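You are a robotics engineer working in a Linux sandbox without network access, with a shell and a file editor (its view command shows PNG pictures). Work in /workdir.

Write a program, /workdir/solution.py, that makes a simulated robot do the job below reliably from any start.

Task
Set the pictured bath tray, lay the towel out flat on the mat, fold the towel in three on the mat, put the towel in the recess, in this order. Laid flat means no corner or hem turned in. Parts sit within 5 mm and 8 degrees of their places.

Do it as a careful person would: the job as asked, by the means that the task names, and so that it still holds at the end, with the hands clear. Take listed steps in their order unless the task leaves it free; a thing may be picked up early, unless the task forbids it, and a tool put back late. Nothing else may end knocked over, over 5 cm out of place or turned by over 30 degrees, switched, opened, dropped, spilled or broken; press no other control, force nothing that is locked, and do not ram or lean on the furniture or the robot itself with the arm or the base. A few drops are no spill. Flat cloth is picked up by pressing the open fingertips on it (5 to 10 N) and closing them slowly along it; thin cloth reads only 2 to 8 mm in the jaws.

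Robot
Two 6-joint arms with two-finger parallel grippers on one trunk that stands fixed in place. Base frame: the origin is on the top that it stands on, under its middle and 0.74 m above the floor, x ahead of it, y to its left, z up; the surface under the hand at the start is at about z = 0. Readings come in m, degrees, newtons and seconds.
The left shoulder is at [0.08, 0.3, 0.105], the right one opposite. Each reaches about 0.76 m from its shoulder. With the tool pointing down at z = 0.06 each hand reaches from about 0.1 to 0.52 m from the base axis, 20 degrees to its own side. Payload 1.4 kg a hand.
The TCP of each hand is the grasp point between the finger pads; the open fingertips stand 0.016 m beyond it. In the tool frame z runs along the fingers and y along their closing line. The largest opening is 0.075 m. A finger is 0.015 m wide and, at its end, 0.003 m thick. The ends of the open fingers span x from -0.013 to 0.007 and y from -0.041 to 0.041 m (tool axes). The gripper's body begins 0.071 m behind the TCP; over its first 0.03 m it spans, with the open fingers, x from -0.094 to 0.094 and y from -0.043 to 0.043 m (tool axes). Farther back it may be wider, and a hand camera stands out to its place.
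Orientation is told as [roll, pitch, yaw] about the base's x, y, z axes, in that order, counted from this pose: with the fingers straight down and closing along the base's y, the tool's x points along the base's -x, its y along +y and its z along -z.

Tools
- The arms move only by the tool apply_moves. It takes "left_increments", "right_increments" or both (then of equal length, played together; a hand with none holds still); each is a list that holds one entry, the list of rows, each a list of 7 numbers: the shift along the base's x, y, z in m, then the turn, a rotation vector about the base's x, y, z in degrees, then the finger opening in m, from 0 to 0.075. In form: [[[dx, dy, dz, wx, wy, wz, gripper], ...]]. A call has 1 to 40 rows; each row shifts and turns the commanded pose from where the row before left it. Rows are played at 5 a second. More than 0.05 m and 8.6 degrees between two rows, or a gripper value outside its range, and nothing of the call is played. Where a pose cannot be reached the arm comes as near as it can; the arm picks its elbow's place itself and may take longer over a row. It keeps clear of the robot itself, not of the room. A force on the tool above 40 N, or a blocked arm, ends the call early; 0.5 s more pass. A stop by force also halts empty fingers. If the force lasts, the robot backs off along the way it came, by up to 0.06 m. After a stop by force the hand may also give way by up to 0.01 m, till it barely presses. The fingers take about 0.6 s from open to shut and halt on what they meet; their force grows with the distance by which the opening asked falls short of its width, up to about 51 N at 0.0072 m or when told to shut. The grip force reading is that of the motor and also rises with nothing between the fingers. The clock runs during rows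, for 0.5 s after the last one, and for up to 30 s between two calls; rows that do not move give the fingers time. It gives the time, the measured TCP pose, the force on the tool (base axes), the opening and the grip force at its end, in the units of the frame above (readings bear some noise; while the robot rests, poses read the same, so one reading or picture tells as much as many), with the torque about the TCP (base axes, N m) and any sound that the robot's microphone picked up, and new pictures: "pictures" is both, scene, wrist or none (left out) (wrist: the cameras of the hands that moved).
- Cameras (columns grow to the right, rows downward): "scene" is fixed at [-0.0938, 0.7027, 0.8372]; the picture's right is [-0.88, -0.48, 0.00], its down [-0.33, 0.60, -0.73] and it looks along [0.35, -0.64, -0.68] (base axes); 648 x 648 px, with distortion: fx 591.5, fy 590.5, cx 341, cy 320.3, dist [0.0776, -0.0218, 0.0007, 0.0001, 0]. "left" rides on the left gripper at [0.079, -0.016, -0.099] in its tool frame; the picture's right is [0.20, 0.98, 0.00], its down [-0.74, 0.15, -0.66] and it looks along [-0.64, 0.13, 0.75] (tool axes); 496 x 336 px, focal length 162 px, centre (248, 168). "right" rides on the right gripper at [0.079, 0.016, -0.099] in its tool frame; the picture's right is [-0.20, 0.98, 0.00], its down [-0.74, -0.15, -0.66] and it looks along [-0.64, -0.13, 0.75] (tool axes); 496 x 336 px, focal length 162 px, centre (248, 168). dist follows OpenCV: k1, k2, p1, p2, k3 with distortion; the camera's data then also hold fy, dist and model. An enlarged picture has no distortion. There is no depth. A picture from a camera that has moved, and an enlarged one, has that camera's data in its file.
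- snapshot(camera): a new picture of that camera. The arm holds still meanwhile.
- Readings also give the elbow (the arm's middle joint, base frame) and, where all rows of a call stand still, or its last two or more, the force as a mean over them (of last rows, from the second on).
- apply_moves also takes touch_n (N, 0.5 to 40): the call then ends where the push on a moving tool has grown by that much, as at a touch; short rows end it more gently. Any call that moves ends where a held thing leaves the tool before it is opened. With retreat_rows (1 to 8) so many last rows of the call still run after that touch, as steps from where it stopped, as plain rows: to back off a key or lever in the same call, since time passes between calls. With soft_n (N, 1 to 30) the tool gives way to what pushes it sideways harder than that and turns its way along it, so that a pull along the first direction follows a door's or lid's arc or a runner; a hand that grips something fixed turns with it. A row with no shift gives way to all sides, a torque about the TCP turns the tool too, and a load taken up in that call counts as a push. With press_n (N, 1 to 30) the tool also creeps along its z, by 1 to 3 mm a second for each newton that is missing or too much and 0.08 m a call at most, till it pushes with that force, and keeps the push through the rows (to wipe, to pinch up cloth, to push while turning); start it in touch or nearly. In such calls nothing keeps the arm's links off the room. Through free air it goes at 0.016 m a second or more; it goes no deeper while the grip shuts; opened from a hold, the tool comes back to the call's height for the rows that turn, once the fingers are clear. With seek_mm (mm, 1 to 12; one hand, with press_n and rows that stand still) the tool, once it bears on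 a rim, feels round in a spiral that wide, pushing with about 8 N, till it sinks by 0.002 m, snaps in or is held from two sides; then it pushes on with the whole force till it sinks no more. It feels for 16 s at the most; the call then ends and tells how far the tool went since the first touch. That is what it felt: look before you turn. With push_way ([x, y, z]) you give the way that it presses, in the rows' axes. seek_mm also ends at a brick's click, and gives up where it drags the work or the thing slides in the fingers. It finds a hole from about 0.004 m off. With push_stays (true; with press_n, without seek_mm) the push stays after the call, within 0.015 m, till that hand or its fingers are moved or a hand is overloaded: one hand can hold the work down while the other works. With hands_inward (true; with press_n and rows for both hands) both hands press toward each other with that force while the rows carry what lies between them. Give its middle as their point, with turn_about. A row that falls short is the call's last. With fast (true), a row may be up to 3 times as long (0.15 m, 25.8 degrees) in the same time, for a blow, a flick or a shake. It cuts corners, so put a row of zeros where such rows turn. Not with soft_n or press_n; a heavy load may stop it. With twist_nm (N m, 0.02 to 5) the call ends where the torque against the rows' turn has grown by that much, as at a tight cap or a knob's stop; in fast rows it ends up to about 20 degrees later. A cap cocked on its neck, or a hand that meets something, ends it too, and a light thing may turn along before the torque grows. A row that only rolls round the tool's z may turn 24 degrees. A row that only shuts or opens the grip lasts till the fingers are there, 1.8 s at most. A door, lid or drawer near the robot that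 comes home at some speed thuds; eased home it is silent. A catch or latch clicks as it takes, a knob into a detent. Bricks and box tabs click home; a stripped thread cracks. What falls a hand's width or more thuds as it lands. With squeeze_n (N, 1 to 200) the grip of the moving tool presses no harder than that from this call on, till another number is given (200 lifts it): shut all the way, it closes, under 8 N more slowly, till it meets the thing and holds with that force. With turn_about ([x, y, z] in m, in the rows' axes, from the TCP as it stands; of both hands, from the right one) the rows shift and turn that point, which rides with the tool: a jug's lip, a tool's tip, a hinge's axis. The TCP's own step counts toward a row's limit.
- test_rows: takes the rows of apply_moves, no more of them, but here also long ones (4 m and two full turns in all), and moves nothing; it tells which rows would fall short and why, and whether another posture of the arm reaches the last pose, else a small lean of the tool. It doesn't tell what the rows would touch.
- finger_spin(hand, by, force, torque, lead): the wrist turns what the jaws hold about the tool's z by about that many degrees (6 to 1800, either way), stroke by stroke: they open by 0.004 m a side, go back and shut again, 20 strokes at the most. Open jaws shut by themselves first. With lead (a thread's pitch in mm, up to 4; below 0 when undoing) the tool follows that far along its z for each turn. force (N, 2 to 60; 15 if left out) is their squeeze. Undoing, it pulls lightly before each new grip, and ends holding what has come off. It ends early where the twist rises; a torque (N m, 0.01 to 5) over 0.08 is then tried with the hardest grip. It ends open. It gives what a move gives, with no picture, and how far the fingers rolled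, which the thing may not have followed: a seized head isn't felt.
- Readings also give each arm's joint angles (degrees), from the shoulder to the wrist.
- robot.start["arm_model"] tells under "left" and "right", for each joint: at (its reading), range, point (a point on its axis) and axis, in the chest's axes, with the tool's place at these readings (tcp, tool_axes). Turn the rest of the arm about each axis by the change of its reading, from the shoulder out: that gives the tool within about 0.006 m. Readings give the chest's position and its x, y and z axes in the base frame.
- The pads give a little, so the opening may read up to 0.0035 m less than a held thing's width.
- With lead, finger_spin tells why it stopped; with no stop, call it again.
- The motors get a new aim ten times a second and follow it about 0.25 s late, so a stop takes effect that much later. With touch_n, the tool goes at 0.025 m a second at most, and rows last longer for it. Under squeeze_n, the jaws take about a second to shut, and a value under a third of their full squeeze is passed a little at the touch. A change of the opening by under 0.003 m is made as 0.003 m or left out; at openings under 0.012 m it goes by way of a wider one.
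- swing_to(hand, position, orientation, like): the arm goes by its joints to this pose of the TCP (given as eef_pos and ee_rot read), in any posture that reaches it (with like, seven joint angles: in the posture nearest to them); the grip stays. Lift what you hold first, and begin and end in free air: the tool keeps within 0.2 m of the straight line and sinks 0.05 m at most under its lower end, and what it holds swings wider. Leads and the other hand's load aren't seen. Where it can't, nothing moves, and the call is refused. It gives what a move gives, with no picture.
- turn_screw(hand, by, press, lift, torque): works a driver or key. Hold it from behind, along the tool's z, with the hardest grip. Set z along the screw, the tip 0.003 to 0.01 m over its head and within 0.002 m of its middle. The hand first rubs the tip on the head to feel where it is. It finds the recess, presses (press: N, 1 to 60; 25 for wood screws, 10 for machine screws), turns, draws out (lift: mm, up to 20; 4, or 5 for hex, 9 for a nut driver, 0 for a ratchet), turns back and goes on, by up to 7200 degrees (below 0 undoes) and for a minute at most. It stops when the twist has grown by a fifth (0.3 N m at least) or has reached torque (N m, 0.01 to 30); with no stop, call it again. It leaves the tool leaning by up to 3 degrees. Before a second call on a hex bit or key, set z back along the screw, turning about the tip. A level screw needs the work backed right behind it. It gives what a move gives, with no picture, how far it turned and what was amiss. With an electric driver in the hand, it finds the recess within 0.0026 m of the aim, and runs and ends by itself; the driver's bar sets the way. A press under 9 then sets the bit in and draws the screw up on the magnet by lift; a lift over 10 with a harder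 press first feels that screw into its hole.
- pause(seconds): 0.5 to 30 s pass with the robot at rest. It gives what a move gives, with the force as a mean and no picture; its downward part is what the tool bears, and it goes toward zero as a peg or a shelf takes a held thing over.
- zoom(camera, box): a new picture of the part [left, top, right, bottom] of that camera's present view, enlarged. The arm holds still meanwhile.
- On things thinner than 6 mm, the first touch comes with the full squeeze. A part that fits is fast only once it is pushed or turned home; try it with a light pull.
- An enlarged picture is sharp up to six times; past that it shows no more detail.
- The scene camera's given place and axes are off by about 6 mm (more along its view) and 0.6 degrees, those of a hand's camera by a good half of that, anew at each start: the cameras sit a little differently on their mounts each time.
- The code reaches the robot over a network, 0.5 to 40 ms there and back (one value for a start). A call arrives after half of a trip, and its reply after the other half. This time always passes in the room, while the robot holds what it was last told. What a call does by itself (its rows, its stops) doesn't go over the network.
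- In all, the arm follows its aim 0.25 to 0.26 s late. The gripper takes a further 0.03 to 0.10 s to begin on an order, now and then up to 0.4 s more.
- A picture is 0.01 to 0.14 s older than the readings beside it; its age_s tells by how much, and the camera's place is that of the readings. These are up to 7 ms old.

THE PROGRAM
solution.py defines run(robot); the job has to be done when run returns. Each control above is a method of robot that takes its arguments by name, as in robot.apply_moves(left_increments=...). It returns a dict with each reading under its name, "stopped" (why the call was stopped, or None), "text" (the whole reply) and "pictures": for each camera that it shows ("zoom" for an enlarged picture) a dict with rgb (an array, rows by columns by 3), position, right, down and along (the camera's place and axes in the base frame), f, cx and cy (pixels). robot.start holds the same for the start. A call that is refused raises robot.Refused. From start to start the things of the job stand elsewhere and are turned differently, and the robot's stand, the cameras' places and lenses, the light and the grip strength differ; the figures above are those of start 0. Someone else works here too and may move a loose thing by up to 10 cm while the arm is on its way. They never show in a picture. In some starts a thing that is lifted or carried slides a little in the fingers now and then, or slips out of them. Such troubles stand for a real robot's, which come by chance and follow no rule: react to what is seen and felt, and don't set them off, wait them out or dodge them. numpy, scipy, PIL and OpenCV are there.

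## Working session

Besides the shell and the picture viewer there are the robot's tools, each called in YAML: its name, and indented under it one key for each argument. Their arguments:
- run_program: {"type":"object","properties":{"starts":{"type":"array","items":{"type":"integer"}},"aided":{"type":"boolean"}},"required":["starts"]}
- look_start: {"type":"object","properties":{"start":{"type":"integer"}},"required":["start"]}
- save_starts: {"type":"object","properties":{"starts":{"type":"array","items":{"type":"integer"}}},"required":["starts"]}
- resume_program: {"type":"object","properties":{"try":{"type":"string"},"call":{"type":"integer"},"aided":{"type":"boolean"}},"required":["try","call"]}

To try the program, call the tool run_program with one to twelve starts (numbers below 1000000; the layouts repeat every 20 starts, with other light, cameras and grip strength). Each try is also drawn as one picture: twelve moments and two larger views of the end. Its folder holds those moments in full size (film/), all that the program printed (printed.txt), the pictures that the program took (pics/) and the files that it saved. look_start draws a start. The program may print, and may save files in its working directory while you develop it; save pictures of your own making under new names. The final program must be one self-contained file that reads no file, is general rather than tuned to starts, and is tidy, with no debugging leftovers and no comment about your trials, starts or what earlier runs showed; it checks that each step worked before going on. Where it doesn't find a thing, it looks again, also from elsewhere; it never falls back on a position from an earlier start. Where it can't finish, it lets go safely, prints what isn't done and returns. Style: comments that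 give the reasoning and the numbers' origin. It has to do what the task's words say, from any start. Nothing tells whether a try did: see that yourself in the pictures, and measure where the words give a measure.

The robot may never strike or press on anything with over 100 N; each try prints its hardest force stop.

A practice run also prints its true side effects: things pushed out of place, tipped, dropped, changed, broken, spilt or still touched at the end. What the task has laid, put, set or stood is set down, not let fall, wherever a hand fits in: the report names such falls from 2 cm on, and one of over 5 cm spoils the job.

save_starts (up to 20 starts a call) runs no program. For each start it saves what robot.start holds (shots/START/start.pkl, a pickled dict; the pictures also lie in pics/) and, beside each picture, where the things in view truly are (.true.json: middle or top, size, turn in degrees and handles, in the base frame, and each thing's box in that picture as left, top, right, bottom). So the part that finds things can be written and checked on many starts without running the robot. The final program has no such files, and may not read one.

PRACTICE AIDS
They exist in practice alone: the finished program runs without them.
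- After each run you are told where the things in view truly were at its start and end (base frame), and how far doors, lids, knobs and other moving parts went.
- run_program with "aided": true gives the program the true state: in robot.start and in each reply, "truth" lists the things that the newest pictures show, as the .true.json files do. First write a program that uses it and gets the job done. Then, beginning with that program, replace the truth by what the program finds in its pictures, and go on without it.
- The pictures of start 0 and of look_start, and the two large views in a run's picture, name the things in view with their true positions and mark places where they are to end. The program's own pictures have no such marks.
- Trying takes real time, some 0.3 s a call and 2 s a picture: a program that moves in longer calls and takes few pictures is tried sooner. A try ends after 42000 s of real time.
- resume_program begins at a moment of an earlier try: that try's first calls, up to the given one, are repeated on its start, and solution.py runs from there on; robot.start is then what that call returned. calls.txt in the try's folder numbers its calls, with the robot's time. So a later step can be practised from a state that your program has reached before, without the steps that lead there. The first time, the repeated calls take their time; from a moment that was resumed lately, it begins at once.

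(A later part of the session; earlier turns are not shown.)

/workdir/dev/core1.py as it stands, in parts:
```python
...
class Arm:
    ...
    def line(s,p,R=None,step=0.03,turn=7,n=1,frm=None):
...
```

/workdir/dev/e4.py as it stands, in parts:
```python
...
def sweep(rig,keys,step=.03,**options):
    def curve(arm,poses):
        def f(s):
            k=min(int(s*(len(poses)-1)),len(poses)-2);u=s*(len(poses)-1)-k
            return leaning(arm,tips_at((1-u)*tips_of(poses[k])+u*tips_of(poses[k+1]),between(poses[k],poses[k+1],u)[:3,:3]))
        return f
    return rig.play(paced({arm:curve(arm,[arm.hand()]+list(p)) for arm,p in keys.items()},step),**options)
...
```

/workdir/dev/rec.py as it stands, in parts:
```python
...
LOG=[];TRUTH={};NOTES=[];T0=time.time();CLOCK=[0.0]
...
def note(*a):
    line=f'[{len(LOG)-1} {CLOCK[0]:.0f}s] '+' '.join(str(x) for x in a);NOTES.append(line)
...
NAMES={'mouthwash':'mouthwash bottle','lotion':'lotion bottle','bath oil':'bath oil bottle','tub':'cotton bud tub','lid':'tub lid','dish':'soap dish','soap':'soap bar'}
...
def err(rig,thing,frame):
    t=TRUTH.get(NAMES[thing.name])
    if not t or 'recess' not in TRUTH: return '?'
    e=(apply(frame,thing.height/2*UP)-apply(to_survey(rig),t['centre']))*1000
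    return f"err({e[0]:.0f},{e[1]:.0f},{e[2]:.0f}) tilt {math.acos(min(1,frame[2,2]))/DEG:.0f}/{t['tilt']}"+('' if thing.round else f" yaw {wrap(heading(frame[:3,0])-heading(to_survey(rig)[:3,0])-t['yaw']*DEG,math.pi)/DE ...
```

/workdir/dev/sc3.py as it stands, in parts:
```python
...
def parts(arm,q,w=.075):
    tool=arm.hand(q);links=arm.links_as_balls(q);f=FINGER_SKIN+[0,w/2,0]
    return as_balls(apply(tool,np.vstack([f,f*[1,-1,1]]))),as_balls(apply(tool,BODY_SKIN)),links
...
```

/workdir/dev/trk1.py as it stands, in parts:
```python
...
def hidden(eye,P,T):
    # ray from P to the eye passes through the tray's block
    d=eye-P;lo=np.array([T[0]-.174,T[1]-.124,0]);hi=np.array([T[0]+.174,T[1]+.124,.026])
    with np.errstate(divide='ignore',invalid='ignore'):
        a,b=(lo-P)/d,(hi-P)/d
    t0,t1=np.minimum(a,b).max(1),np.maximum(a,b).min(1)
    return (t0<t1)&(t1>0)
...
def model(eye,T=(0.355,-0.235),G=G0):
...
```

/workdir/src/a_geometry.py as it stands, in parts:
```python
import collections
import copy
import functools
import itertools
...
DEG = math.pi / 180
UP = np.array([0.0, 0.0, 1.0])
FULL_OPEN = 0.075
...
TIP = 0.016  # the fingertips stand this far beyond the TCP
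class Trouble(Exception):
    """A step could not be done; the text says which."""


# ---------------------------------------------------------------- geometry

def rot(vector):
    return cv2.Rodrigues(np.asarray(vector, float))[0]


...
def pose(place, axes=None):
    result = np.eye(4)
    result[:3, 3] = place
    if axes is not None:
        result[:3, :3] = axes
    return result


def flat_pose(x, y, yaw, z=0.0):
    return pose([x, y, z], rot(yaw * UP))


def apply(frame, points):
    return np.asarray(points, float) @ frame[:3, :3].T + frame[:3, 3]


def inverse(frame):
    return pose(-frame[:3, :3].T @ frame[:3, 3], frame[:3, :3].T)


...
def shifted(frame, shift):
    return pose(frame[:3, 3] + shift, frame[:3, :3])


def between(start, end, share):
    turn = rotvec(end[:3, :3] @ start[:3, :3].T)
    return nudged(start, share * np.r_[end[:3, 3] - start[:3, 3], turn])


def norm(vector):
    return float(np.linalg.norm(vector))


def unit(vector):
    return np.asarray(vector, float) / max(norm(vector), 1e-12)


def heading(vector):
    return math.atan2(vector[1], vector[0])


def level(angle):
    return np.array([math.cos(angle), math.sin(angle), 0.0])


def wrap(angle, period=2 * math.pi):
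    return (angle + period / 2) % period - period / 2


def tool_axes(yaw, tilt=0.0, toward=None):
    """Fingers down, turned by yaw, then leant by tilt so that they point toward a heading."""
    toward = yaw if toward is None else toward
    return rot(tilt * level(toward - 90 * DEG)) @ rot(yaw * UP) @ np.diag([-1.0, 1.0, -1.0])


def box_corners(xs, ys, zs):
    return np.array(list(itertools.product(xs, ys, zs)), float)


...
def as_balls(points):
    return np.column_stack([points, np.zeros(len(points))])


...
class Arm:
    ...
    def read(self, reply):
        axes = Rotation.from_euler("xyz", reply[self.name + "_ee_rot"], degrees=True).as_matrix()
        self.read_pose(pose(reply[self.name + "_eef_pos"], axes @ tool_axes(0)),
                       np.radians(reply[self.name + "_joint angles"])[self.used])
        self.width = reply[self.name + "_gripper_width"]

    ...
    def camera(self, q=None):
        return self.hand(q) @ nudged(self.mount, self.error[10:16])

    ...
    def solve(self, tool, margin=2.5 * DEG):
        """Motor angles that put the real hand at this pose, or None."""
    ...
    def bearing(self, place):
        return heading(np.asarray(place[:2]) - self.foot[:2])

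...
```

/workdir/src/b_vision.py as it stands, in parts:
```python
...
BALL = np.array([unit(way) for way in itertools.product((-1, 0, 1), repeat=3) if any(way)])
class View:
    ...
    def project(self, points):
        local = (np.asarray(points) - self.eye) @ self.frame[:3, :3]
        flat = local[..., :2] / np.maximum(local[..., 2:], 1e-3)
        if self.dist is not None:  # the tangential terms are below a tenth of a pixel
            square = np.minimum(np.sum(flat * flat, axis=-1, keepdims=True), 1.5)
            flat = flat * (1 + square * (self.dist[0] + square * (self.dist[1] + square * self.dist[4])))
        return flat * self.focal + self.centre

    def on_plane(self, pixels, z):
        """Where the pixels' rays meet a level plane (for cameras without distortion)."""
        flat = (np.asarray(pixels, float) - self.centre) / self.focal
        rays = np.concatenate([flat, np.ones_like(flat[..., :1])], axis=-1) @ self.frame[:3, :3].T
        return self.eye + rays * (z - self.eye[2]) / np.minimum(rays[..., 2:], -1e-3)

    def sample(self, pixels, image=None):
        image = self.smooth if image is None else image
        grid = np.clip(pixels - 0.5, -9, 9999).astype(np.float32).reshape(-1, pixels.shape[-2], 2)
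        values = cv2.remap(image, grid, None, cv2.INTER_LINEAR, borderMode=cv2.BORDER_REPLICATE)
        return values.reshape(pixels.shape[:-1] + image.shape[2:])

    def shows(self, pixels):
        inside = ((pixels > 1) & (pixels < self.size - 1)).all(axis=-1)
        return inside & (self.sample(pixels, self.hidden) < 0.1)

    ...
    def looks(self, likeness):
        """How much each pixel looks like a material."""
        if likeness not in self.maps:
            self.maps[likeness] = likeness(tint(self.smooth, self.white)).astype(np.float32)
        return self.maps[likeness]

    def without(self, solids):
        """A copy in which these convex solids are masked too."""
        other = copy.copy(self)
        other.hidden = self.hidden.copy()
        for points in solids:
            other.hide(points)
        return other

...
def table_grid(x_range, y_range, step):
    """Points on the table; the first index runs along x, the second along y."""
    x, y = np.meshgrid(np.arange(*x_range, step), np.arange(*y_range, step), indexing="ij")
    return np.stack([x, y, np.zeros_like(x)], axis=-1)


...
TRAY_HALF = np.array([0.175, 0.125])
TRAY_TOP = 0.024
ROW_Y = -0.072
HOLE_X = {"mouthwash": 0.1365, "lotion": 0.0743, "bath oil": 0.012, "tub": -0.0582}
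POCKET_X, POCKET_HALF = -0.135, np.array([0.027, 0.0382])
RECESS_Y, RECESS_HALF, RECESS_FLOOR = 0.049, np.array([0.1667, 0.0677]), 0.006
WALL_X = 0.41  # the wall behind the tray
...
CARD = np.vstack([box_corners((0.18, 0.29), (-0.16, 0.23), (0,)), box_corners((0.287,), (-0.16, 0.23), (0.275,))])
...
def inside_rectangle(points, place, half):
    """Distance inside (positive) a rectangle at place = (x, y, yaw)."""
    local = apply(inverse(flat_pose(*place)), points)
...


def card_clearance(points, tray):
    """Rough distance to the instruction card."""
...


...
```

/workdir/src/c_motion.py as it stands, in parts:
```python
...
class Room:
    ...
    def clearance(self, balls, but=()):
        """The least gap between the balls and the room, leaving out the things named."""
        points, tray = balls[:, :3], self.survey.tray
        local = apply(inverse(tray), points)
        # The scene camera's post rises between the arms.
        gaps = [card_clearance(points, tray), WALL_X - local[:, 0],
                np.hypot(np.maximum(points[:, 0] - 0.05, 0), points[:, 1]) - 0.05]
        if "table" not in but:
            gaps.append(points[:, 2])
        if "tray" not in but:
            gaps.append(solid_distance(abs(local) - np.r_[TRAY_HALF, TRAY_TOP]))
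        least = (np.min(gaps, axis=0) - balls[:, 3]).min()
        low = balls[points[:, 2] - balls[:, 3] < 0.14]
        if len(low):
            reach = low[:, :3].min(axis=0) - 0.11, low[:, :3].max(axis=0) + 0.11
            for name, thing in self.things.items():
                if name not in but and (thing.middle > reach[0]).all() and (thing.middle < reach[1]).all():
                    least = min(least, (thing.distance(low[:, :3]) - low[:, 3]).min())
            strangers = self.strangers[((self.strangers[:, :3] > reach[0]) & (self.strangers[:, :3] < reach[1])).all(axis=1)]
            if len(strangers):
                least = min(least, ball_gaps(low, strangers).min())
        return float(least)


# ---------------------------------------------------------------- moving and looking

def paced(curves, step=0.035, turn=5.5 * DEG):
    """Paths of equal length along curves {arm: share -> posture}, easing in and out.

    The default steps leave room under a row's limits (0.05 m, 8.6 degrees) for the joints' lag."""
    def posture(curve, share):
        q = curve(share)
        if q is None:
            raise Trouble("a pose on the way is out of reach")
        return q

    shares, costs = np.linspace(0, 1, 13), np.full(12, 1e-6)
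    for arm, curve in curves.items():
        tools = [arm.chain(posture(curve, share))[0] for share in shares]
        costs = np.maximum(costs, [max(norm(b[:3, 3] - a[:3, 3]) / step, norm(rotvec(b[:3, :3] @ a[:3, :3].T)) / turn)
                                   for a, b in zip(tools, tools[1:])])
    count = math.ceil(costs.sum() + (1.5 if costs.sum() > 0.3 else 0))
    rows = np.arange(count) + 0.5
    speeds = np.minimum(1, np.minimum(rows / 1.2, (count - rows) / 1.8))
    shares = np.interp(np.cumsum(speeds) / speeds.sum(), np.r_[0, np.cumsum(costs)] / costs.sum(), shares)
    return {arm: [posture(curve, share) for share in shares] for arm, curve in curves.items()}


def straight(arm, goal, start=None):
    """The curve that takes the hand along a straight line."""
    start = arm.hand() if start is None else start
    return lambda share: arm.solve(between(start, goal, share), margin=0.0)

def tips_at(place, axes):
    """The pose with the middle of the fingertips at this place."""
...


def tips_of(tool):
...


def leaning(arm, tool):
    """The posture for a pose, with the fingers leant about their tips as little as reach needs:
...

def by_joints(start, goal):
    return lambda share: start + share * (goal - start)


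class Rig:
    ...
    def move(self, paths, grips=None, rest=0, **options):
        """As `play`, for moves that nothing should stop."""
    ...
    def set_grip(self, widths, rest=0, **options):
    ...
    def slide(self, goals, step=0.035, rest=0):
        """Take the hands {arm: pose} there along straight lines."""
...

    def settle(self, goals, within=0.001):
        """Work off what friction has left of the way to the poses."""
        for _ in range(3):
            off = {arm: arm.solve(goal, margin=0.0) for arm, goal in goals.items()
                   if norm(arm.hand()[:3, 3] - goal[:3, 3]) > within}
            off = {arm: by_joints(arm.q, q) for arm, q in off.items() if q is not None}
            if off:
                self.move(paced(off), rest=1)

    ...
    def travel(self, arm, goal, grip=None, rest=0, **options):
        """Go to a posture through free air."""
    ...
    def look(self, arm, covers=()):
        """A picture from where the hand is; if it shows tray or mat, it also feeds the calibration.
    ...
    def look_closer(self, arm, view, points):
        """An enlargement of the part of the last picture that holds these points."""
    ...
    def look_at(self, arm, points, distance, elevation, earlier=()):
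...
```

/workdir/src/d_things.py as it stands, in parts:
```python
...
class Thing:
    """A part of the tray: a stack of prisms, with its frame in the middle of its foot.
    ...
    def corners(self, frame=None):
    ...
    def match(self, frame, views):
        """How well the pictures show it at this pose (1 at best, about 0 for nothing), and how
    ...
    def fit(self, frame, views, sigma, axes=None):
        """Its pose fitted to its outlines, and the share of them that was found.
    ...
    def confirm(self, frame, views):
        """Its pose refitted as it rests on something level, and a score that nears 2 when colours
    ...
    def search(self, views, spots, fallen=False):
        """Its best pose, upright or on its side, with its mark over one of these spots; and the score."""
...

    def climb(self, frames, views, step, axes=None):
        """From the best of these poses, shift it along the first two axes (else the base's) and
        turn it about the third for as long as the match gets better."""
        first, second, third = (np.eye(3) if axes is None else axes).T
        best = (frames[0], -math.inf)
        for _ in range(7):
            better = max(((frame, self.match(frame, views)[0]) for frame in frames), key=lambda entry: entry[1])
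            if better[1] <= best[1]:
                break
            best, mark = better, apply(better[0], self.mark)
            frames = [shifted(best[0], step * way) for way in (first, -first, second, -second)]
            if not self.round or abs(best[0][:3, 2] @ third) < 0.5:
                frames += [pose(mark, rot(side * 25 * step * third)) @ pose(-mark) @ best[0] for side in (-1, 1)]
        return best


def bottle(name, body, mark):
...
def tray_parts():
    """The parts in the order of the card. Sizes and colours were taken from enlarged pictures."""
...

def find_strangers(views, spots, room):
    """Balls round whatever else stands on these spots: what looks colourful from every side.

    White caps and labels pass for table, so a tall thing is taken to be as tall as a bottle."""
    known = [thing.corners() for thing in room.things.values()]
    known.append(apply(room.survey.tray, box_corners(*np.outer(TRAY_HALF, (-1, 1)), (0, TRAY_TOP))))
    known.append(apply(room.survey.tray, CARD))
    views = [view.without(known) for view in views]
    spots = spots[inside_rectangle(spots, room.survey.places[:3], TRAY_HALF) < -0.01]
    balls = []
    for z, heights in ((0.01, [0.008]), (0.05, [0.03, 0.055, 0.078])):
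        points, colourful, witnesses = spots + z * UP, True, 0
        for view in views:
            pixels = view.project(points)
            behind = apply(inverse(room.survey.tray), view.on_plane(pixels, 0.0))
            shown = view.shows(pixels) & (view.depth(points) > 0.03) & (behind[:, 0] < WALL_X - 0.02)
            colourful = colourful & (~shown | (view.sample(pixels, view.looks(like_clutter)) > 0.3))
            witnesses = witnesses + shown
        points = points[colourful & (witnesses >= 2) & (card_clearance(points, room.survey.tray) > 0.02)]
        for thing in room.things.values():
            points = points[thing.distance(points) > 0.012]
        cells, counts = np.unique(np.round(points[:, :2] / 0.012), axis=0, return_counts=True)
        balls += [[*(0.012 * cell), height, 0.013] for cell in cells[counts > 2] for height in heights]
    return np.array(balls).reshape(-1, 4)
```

```bash
cd /workdir; cp src/e_tray.py dev/e_tray_old.py; cat > src/e_tray.py <<'E'


# ---------------------------------------------------------------- setting the tray

SURE = 0.85  # a score of `Thing.confirm` that the right thing nearly always passes
SQUEEZE = 12  # newtons: many times any part's weight, and gentle enough for the card tub
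DISH_WALL = 0.004
# The height of each part's foot above that of what it sits in or on.
FLOOR = {"mouthwash": 0.008, "lotion": 0.008, "bath oil": 0.008, "tub": 0.012,
         "lid": 0.066, "dish": 0.016, "soap": 0.004}
# How high above its foot each part is held: the tall ones at the TCP, the flat ones at the
# fingertips, which then stay above the table and above the rim of what receives them.
HOLD_HEIGHT = {"mouthwash": 0.052, "lotion": 0.052, "bath oil": 0.052, "tub": 0.046,
               "lid": 0.004, "dish": 0.008, "soap": 0.011}

# Where a part is to stand, the height of the rim round that place, and what it rests on.
Place = collections.namedtuple("Place", "frame rim support")
# The hand's poses at a part and clear above it, and how wide the fingers stand in between.
Reach = collections.namedtuple("Reach", "cost tool hover opening width")


def holds(thing):
    """Ways to hold a part, grouped by what stays the same when it is turned into its place.

    Each is the tool's pose in the part's frame; the fingers lean only about their closing line."""
    groups = {}
    for spin in range(0, 360, 12 if thing.round else 90):
        lengthwise = not thing.round and spin % 180 == 90
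        width, middles = 2 * thing.half[0 if lengthwise else 1], [0.0]
        if width > 0.06:  # the dish is too long for the jaws, but its end walls can be pinched
            width, middles = DISH_WALL, (thing.half[0] - DISH_WALL / 2) * np.array([-1, 1])
        for tilt, middle in itertools.product(range(-56, 57, 7), middles):
            axes = tool_axes(spin * DEG, tilt * DEG)
            pad = [0, 0, 0] if thing.height > 0.04 else [0.006 * np.clip(tilt / 14, -1, 1), 0, TIP]
            hold = pose([middle, 0, HOLD_HEIGHT[thing.name]] - axes @ pad, axes)
            groups.setdefault((tilt, width, np.sign(middle * axes[0, 1])), []).append(hold)
    return groups


def strain(arm, q):
    """A cost for postures near a joint's limit or with the wrist turned far."""
    margins = np.minimum(q - arm.limits[:, 0], arm.limits[:, 1] - q)
    margins[2] = q[2] - 28 * DEG
    return float(np.maximum(1 - margins / (15 * DEG), 0).sum() + abs(q[4] - 90 * DEG) / 3 + abs(q[5]) / 8)


def sits(thing, goal):
    """Whether a part is in its place, with a little to spare on the task's 5 mm and 8 degrees."""
    off = inverse(goal) @ thing.frame
    turn = 0.0 if thing.round else wrap(heading(off[:3, 0]), math.pi)
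    return norm(off[:2, 3]) < 0.0045 and abs(off[2, 3]) < 0.004 and off[2, 2] > math.cos(6 * DEG) and abs(turn) < 7 * DEG


class TraySetter:
    """Finds the loose parts and puts each into its place with the arm on the tray's side."""

    def __init__(self, rig):
        self.rig, self.room = rig, rig.room
        self.arm = min(rig.arms, key=lambda arm: norm(arm.foot[:2] - rig.survey.tray[:2, 3]))
        self.parts = {thing.name: thing for thing in tray_parts()}
        self.placed = []
        self.held = self.grasp = self.width = None  # the part in the hand, its pose there, its width

    def seat(self, thing):
        """The place where a part belongs."""
        tray, floor = self.rig.survey.tray, FLOOR[thing.name]
        if thing.name in HOLE_X:
            return Place(tray @ pose([HOLE_X[thing.name], ROW_Y, floor]), TRAY_TOP, "tray")
        if thing.name == "dish":
            return Place(tray @ flat_pose(POCKET_X, ROW_Y, 90 * DEG, floor), TRAY_TOP, "tray")
        base = self.parts["tub" if thing.name == "lid" else "dish"]
        if base.name not in self.placed:
            raise Trouble(f"the {thing.name} has no {base.name} to go on")
        x, y, _ = base.middle
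        z = FLOOR[base.name]
        return Place(flat_pose(x, y, heading(base.frame[:3, 0]), z + floor), z + base.height, base.name)

    def parking(self, thing):
        """A free place on the table, in easy reach, at which to set a part down and take it anew."""
        spots = self.spots(wide=False)[::7]
        spots = spots[abs(np.linalg.norm(spots - self.arm.foot, axis=1) - 0.33) < 0.07]
        spot = max(spots, key=lambda spot: self.room.clearance(as_balls([spot + 0.01 * UP]), ("table", thing.name)))
        return Place(flat_pose(*spot[:2], self.arm.bearing(spot)), 0.0, "table")

    # -- finding

    def spots(self, wide):
        """Where loose parts may be: beside the tray, or else anywhere within the arm's reach."""
        tray, arm = self.rig.survey.tray, self.arm
        spots = apply(tray, table_grid((-0.36, 0.36), (-0.6, 0.3) if wide else (-0.42, -0.135), 0.006).reshape(-1, 3))
        local, from_foot = apply(inverse(tray), spots), spots[:, :2] - arm.foot[:2]
        on_tray = (abs(local[:, :2]) < TRAY_HALF).all(axis=1)
        in_recess = (abs(local[:, :2] - [0, RECESS_Y]) < RECESS_HALF).all(axis=1)
        spots[:, 2] = np.select([in_recess, on_tray], [RECESS_FLOOR, TRAY_TOP])
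        on_foot_plate = (abs(from_foot) < [0.06, 0.115]).all(axis=1)
        return spots[~on_foot_plate & (np.linalg.norm(from_foot, axis=1) < 0.72) & (card_clearance(spots, tray) > 0.01)]

    def take_stock(self, wanted):
        """Find the parts that are still loose, from new sides and farther round till `wanted` is sure."""
        loose = [name for name in ("lid", "mouthwash", "bath oil", "tub", "lotion", "soap", "dish")
                 if name not in self.placed]  # the most distinct ones first
        views = []
        for count in range(1, 12):
            spots = self.spots(wide=count > 7)
            if wanted.frame is not None and count not in (6, 7, 8, 9):  # it can't be far from where it last was
                spots = self.spots(wide=True)
                spots = spots[np.linalg.norm(spots[:, :2] - wanted.middle[:2], axis=1) < 0.17]
            views.append(self.rig.look_at(self.arm, spots[::len(spots) // 70 + 1], 0.33, 70 * DEG, views[-3:]))
            if count < 3:
                continue
            found = {name: self.parts[name] for name in self.placed}
            for thing in (self.parts[name] for name in loose):
                frame, score = self.find(thing, views[-3:], spots, found.values())
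                note('stock', count, thing.name, round(score, 2), err(self.rig, thing, frame))
                if score > SURE:
                    thing.frame, found[thing.name] = frame, thing
                elif thing is not wanted and thing.name in self.room.things and not self.gone(thing, views[-3:]):
                    found[thing.name] = thing
            self.room.things = found
            self.room.note_strangers(views[-3:], self.spots(wide=True))
            if len(found) == len(self.parts) or (wanted.name in found and count > 3):
                return
        raise Trouble(f"the {wanted.name} was not found")

    def find(self, thing, views, spots, others):
        """A part's best pose and score: where it last was, else upright, else fallen over, else leaning."""
        views = [view.without([other.corners() for other in others]) for view in views]
        for other in others:
            spots = spots[other.distance(spots) > 0.012]
        best = thing.search(views, spots)
        if thing.frame is not None:
            frame, score = thing.confirm(thing.frame, views)
            if score > SURE and score > best[1] - 0.3:
                return frame, score
        if best[1] < SURE:
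            best = max(best, thing.search(views, spots, fallen=True), key=lambda entry: entry[1])
        if best[1] < SURE and thing.frame is not None:
            best = max(best, thing.search_leaning(views), key=lambda entry: entry[1])
        return best

    def gone(self, thing, views):
        """Whether a part is missing from a place that the pictures show well."""
        views = [view.without([other.corners() for other in self.room.things.values() if other is not thing])
                 for view in views if norm(thing.middle - view.eye) < 0.4]
        return thing.match(thing.frame, views)[1] > 0.8 and thing.climb([thing.frame], views, 0.004)[1] < 0.12

    def inspect(self, thing, frame):
        """A whole and an enlarged picture of a part at about this pose; the rest is masked in the second."""
        view = self.rig.look(self.arm, [thing.corners(frame)])
        close = self.rig.look_closer(self.arm, view, (thing.corners(frame)[::5, None] + 0.022 * BALL[::5]).reshape(-1, 3))
        distance = norm(apply(frame, thing.height / 2 * UP) - view.eye)
        return view, close.without([other.corners() for other in self.room.things.values()
                                    if other is not thing and norm(other.middle - view.eye) < distance - 0.03])

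    # -- planning

    def reach(self, thing, frame, hold, width, near, inserting):
        """The best straight way between a hover and a hold on a part at this pose, or None."""
        rig, arm, tool = self.rig, self.arm, frame @ hold
        if abs(tool[2, 1]) > 0.15 or (inserting and arm.solve(shifted(tool, 0.035 * UP)) is None):
            return None
        load = [apply(inverse(hold), thing.skin)]
        rise = max(thing.corners(frame)[:, 2].max() + 0.02 - tips_of(tool)[2], 0.06)
        best = None
        for back in (UP, UP - tool[:3, 2], -tool[:3, 2])[:1 if tool[2, 2] < -0.99 else 3]:
            hover = shifted(tool, rise * back / max(back[2], 0.3))
            way = [arm.solve(between(tool, hover, share)) for share in (0, 0.35, 0.7, 1)]
            if any(q is None for q in way):
                continue
            for slack, penalty in ((0.016, 0), (0.009, 0.4)) if inserting else ((0.03, 0), (0.018, 0.4)):
                opening = min(width + slack, FULL_OPEN)
                gap = min(rig.gap(arm, q, opening, load, near=(*near, thing.name)) for q in way)
                cost = (strain(arm, way[0]) + strain(arm, way[-1])) / 2 + 0.3 * (back is not UP)
                cost += 2.5 * max(1 - gap / 0.018, 0) ** 2 + penalty
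                if gap > 0.002 and (best is None or cost < best.cost):
                    best = Reach(cost, tool, hover, opening, width)
                if gap > 0.015:
                    return best
        return best

    def best_reach(self, thing, options, width, near, inserting=False):
        """The cheapest reach among (pose of the part, hold) options; the least strained are tried first."""
        postures = [(self.arm.solve(frame @ hold, 4 * DEG), frame, hold) for frame, hold in options]
        ranked = sorted(((strain(self.arm, q), frame, hold) for q, frame, hold in postures if q is not None),
                        key=lambda entry: entry[0])
        best = None
        for least, frame, hold in ranked:
            if best and least > best.cost:
                break
            reach = self.reach(thing, frame, hold, width, near, inserting)
            if reach and (best is None or reach.cost < best.cost):
                best = reach
        return best

    def plan_setting(self, thing, hold, width, place):
        step = 12 if thing.round or place.support == "table" else 180
        options = [(place.frame @ flat_pose(0, 0, turn * DEG), hold) for turn in range(0, 360, step)]
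        return self.best_reach(thing, options, width, ("table", "tray", place.support), inserting=True)

    def plan_picking(self, thing, place):
        """The best reach for the part among those that can also set it down at the place, or None."""
        near = ("table",) if thing.corners()[:, 2].min() < 0.003 else ("table", "tray", "tub", "dish")
        least, best = math.inf, None
        for (tilt, width, _), group in sorted(holds(thing).items(), key=lambda entry: abs(entry[0][0])):
            # Upright fingers across the part's short side give the surest hold.
            cost = abs(tilt) / 45 + 0.5 * (width > 2 * thing.half[1]) + 2.0 * (width == DISH_WALL)
            picking = cost < least and self.best_reach(thing, [(thing.frame, hold) for hold in group], width, near)
            if picking and cost + picking.cost < least:
                setting = self.plan_setting(thing, group[0], width, place)
                if setting and cost + picking.cost + setting.cost < least:
                    least, best = cost + picking.cost + setting.cost, picking
        return best

    # -- doing

    def holding(self):
        return self.held is not None and abs(self.arm.width - self.width) < min(0.006, 0.75 * self.width)

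    def pick(self, thing, place):
        """Take a part, after a last look from above it, so that it can be set down at the place."""
        rig, arm = self.rig, self.arm
        for _ in range(3):
            reach = self.plan_picking(thing, place)
            if reach is None:
                raise Trouble(f"the {thing.name} is out of reach")
            note('pick plan', thing.name, round(reach.cost, 1), 'tilt', round(math.asin(-reach.tool[2, 0]) / DEG), reach.opening, place.support)
            rig.travel(arm, arm.solve(reach.hover), reach.opening, rest=1)
            view, close = self.inspect(thing, thing.frame)
            frame, score = thing.confirm(thing.climb([thing.frame], [close], 0.003)[0], [close])
            note('last look', view.fitted, round(score, 2), err(rig, thing, frame))
            if score < 0.8 * SURE:
                raise Trouble(f"the {thing.name} is no longer where it was")
            for other in list(self.room.things.values()):
                if other is not thing and other.name not in self.placed and self.gone(other, [view]):
                    self.take_stock(other)
                    return self.pick(thing, place)
            change, thing.frame = frame @ inverse(thing.frame), frame
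            if thing.round and frame[2, 2] > 0.9:  # its turn means nothing
                change = pose(frame[:3, 3] - (inverse(change) @ frame)[:3, 3])
            tool, hover = change @ reach.tool, change @ reach.hover
            if norm(tool[:3, 3] - reach.tool[:3, 3]) < 0.012:
                break
        # The picture tells where the hand truly is; the moves are made relative to that.
        local = arm.camera() @ inverse(view.frame)
        aim, tool, hover = apply(inverse(frame), tool[:3, 3]), local @ tool, local @ hover
        rig.slide({arm: between(hover, tool, 0.25)})
        rig.slide({arm: tool}, step=0.018)
        rig.settle({arm: tool}, 0.0015)
        grasp = inverse(arm.hand()) @ local @ frame
        rig.set_grip({arm: 0.0}, rest=2, squeeze_n=SQUEEZE)
        grasp[1, 3] -= apply(grasp, aim)[1]  # the fingers centre what they grip
        self.held, self.grasp, self.width = thing, grasp, reach.width
        del self.room.things[thing.name]
        note('gripped', arm.width, reach.width, err(rig, thing, thing.frame))
        if not self.holding():
            self.let_go(reach.opening, hover)
            raise Trouble(f"the fingers missed the {thing.name}")
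        rig.slide({arm: between(tool, hover, min(1.0, 0.04 / (hover[2, 3] - tool[2, 3])))}, step=0.02)

    def let_go(self, opening, hover):
        self.held = None
        self.rig.set_grip({self.arm: opening}, rest=1)
        self.rig.slide({self.arm: hover}, step=0.022)

    def track(self):
        """Refit the held part's pose in the hand. Returns what turns a true pose into one for the arm's model."""
        arm, thing = self.arm, self.held
        if not self.holding():
            raise Trouble(f"the {thing.name} has slipped out of the fingers")
        view, close = self.inspect(thing, arm.hand() @ self.grasp)
        close.hidden[:] = 0  # the fingers' masks would hide the part's sides, which tell the most
        local = arm.camera() @ inverse(view.frame)
        hand = inverse(local) @ arm.hand()
        # Between flat pads it can only slide along them and turn about the closing line.
        expected, axes = hand @ self.grasp, hand[:3, :3][:, [0, 2, 1]]
        frame, share = thing.fit(expected, [close], [0.0015, 0.0015, 0.002, DEG, DEG, 1.5 * DEG], axes)
        note('held', view.fitted, round(share, 2), 'at', (frame[:3, 3] * 1000).round(1), err(self.rig, thing, frame))
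        if share < 0.62:
            slid, slid_share = thing.search_slid(expected, close, hand)
            note('   wide', round(slid_share, 2), ((slid - frame)[:3, 3] * 1000).round(1), err(self.rig, thing, slid))
            if slid_share > share + 0.13:
                frame, share = slid, slid_share
        thing.frame = frame if share > 0.3 else expected
        self.grasp = inverse(hand) @ thing.frame
        return local

    def carry_over(self, place):
        """Bring the held part above the place. Returns the reach, and the pose that the part is to get."""
        rig, arm, thing = self.rig, self.arm, self.held
        reach = self.plan_setting(thing, inverse(self.grasp), self.width, place)
        if reach is None:
            raise Trouble(f"the {thing.name} cannot be brought to its place as it is held")
        goal = arm.solve(shifted(reach.tool, (place.rim - place.frame[2, 3] + 0.016) * UP))
        rig.travel(arm, goal, rest=1, load=[apply(self.grasp, thing.skin)], near=("table",))
        return reach, reach.tool @ self.grasp

    def set_down(self, place):
        """Lower the held part into its place, looking at it between the moves, and let go."""
        rig, arm, thing = self.rig, self.arm, self.held
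        depth = place.rim - place.frame[2, 3]
        probe = min(depth, 0.007)  # shallow enough not to tip a part that lands on the rim
        # After a miss the aim is moved, first along the line of sight, where pictures are least sure.
        nudges = [np.array(nudge) * 0.0025 for nudge in ((0, 0), (1, 0), (-1, 0), (0, 1), (0, -1))]
        reach, local, aimed = None, self.track(), 0
        for _ in range(24):
            if reach is None or norm((goal @ inverse(self.grasp) - reach.tool)[:3]) > 0.2:  # it has turned in the hand
                reach, goal = self.carry_over(place)
                local, aimed = self.track(), 0
                continue
            sight = unit((goal[:3, 3] - arm.camera()[:3, 3]) * [1, 1, 0])
            tool = local @ shifted(goal, nudges[0] @ [sight, np.cross(UP, sight)]) @ inverse(self.grasp)
            over = shifted(tool, (depth + 0.003) * UP)
            if norm((arm.hand() - over)[:3, 3]) > 0.003 and aimed < 3:
                rig.slide({arm: over}, step=0.01)
                rig.settle({arm: over}, 0.0008)
                local, aimed = self.track(), aimed + 1
                continue
            rig.settle({arm: over}, 0.001)
            rig.slide({arm: shifted(tool, (depth - probe) * UP)}, step=0.005, rest=1)
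            local = self.track()
            note('probe', ((thing.frame[:3, 3] - goal[:3, 3]) * 1000).round(1), round((arm.hand() - tool)[2, 3] * 1000, 1), depth - probe, LOG[-3][2].get('right_ft_force'))
            if thing.frame[2, 3] < place.rim - probe + 0.004 and thing.frame[2, 2] > math.cos(7 * DEG):
                rig.slide({arm: shifted(arm.hand(), (goal[2, 3] - thing.frame[2, 3] - 0.001) * UP)}, step=0.005, rest=1)
                note('down', round((arm.hand() - tool)[2, 3] * 1000, 1), LOG[-1][2].get('right_ft_force'))
                thing.frame = inverse(local) @ arm.hand() @ self.grasp
                return self.let_go(reach.opening, shifted(arm.hand(), (reach.hover - reach.tool)[:3, 3]))
            rig.slide({arm: shifted(arm.hand(), 0.016 * UP)}, step=0.01)
            local, aimed, nudges = self.track(), 0, nudges[1:]
            if not nudges:
                break
        raise Trouble(f"the {thing.name} does not go into its place")

    def check(self, thing, goal):
        """Measure where a part has come to rest; if it can't be seen there, it stays unknown."""
        _, close = self.inspect(thing, goal)
        fits = [thing.fit(goal, [close], [0.0015, 0.0015, 0.002, 1.5 * DEG, 1.5 * DEG, 3 * DEG]),
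                thing.fit(thing.frame, [close], [0.003, 0.003, 0.004, 5 * DEG, 5 * DEG, 5 * DEG])]
        frame, share = fits[fits[1][1] > fits[0][1] + 0.13]
        score = share + thing.match(frame, [close])[0]
        note('CHECK', thing.name, round(score, 2), np.round([fits[0][1], fits[1][1]], 2), ((frame[:3, 3] - goal[:3, 3]) * 1000).round(1), err(self.rig, thing, frame), TRUTH.get(NAMES[thing.name], {}).get('centre'))
        if score > 0.7 * SURE:
            thing.frame, self.room.things[thing.name] = frame, thing

    def free_hand(self):
        """After trouble: set down whatever is still held, as low as it can go, and raise the hand."""
        rig, arm, thing = self.rig, self.arm, self.held
        if self.holding():
            with excused():
                return self.set_down(self.parking(thing))
        if self.holding():
            skin = apply(arm.hand() @ self.grasp, thing.skin)
            drop = next(z for z in np.arange(0, 1, 0.002) if self.room.clearance(as_balls(skin - z * UP)) < 0.001)
            with excused():
                rig.sweep({arm: [shifted(arm.hand(), -drop * UP)]}, step=0.01)
            thing.frame = arm.hand() @ self.grasp
        opening = max(arm.grip, min(self.width + 0.016, FULL_OPEN)) if thing else arm.grip
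        self.held = None
        with excused():
            rig.set_grip({arm: opening}, rest=1)
            rig.sweep({arm: [shifted(arm.hand(), max(0.13 - arm.hand()[2, 3], 0.01) * UP)]}, step=0.022)

    def put(self, thing):
        """Put a part into its place, starting over from a new look whenever something goes wrong."""
        self.seat(thing)
        for attempts_left in range(8, -1, -1):
            if thing.name not in self.room.things:
                self.take_stock(thing)
            place = self.seat(thing)
            if sits(thing, place.frame):
                return self.placed.append(thing.name)
            if attempts_left == 0:
                raise Trouble(f"the {thing.name} could not be put in its place")
            try:
                if self.plan_picking(thing, place) is None:
                    place = self.parking(thing)
                self.pick(thing, place)
                self.set_down(place)
                self.check(thing, thing.frame if place.support == "table" else place.frame)
            except Trouble as trouble:
                print(f"Trying again: {trouble}.")
                note('TROUBLE', trouble)
                self.room.things.pop(thing.name, None)
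                self.free_hand()
E
python3 - <<'E'
p='/workdir/src/a_geometry.py';s=open(p).read()
s=s.replace("import collections\n","import collections\nimport contextlib\n",1)
s=s.replace('''    """A step could not be done; the text says which."""
''','''    """A step could not be done; the text says which."""


def excused():
    """For steps of a recovery, which has to go on whether or not they work."""
    return contextlib.suppress(Trouble)
''')
open(p,'w').write(s)

p='/workdir/src/d_things.py';s=open(p).read()
s=s.replace('''    def climb(self''','''    def search_leaning(self, views):
        """Its best pose near the last known one, tipped any way about its foot; and the score."""
        foot = self.frame[:3, 3]
        frames = [pose(foot + [0, 0, z], rot(tilt * DEG * level(way * DEG))) @ pose(-foot) @ self.frame
                  for tilt in range(10, 60, 10) for way in range(0, 360, 30) for z in (-0.01, 0, 0.01)]
        frames = sorted(frames, key=lambda frame: -self.match(frame, views)[0])[:4]
        frames = [self.fit(self.climb([frame], views, 0.004)[0], views, [0.004] * 3 + [5 * DEG] * 3)[0] for frame in frames]
        return max((self.confirm(frame, views) for frame in frames), key=lambda entry: entry[1])

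    def search_slid(self, expected, view, hand):
        """Its best pose after it has slid or turned between the fingers, and the share of outline found."""
        axes, pivot = hand[:3, :3][:, [0, 2, 1]], hand[:3, 3]
        along, across = expected[:3, 2], np.cross(expected[:3, 2], axes[:, 2])
        frames = [pose(pivot, rot(turn * DEG * axes[:, 2])) @ pose(z * along + x * across - pivot) @ expected
                  for turn in range(-48, 49, 6) for z in np.arange(-0.016, 0.009, 0.004) for x in (-0.005, 0, 0.005)]
        frames = sorted(frames, key=lambda frame: -self.match(frame, [view])[0])[:7]
        fits = [self.fit(frame, [view], [0.002] * 3 + [DEG, DEG, 3 * DEG], axes) for frame in frames]
        return max(fits, key=lambda fit: fit[1] + 0.5 * self.match(fit[0], [view])[0])

    def climb(self''')
a=s.index('def find_strangers')
body=s[a:];s=s[:a].rstrip()+'\n'
open(p,'w').write(s)

p='/workdir/src/c_motion.py';s=open(p).read()
s=s.replace('''        return float(least)

''','''        return float(least)

    def note_strangers(self, views, spots):
        """Put balls round whatever else stands on these spots: what looks colourful from every side.

        White caps and labels pass for table, so a tall thing is taken to be as tall as a bottle."""
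        tray = self.survey.tray
        known = [thing.corners() for thing in self.things.values()]
        known += [apply(tray, box_corners(*np.outer(TRAY_HALF, (-1, 1)), (0, TRAY_TOP))), apply(tray, CARD)]
        views = [view.without(known) for view in views]
        spots = spots[inside_rectangle(spots, self.survey.places[:3], TRAY_HALF) < -0.01]
        for z, heights in ((0.01, [0.008]), (0.05, [0.03, 0.055, 0.078])):
            points, colourful, witnesses, denied = spots + z * UP, True, 0, False
            old = self.strangers[np.isin(self.strangers[:, 2], heights)]
            for view in views:
                pixels = view.project(points)
                behind = apply(inverse(tray), view.on_plane(pixels, 0.0))
                shown = view.shows(pixels) & (view.depth(points) > 0.03) & (behind[:, 0] < WALL_X - 0.02)
                colourful = colourful & (~shown | (view.sample(pixels, view.looks(like_clutter)) > 0.3))
                witnesses = witnesses + shown
            # What was noted earlier stays only where these pictures don't show the place.
            stale = cdist(old[:, :2], points[witnesses >= 2, :2]).min(axis=1, initial=1) < 0.005
            points = points[colourful & (witnesses >= 2) & (card_clearance(points, tray) > 0.02)]
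            for thing in self.things.values():
                points = points[thing.distance(points) > 0.012]
                stale |= thing.distance(old[:, :3] * [1, 1, 0]) < 0.012
            cells, counts = np.unique(np.round(points[:, :2] / 0.012), axis=0, return_counts=True)
            balls = [[*(0.012 * cell), height, 0.013] for cell in cells[counts > 2] for height in heights]
            self.strangers = np.vstack([self.strangers[~np.isin(self.strangers[:, 2], heights)], old[~stale], *balls])

''',1).replace("points, colourful, witnesses, denied = spots + z * UP, True, 0, False","points, colourful, witnesses = spots + z * UP, True, 0")
s=s.replace('''    def settle(self''','''    def sweep(self, keys, step=0.03, grips=None, **options):
        """Take the fingertips through poses {arm: [pose, ...]}, leaning the hands as reach needs."""
        self.move(paced({arm: through(arm, [arm.hand(), *poses]) for arm, poses in keys.items()}, step), grips, **options)

    def settle(self''')
s=s.replace('''def by_joints(start, goal):''','''def through(arm, poses):
    """The curve on which the fingertips go straight from each pose to the next."""
    def posture(share):
        k = min(int(share * (len(poses) - 1)), len(poses) - 2)
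        part, (a, b) = share * (len(poses) - 1) - k, poses[k:k + 2]
        return leaning(arm, tips_at(tips_of(a) + part * (tips_of(b) - tips_of(a)), between(a, b, part)[:3, :3]))
    return posture


def by_joints(start, goal):''')
open(p,'w').write(s)
E
grep -n "fallen" src/d_things.py
```

```text
138:    def search(self, views, spots, fallen=False):
140:        if fallen:
144:        marks = spots + (self.half[1] if fallen else self.mark[2]) * UP
```

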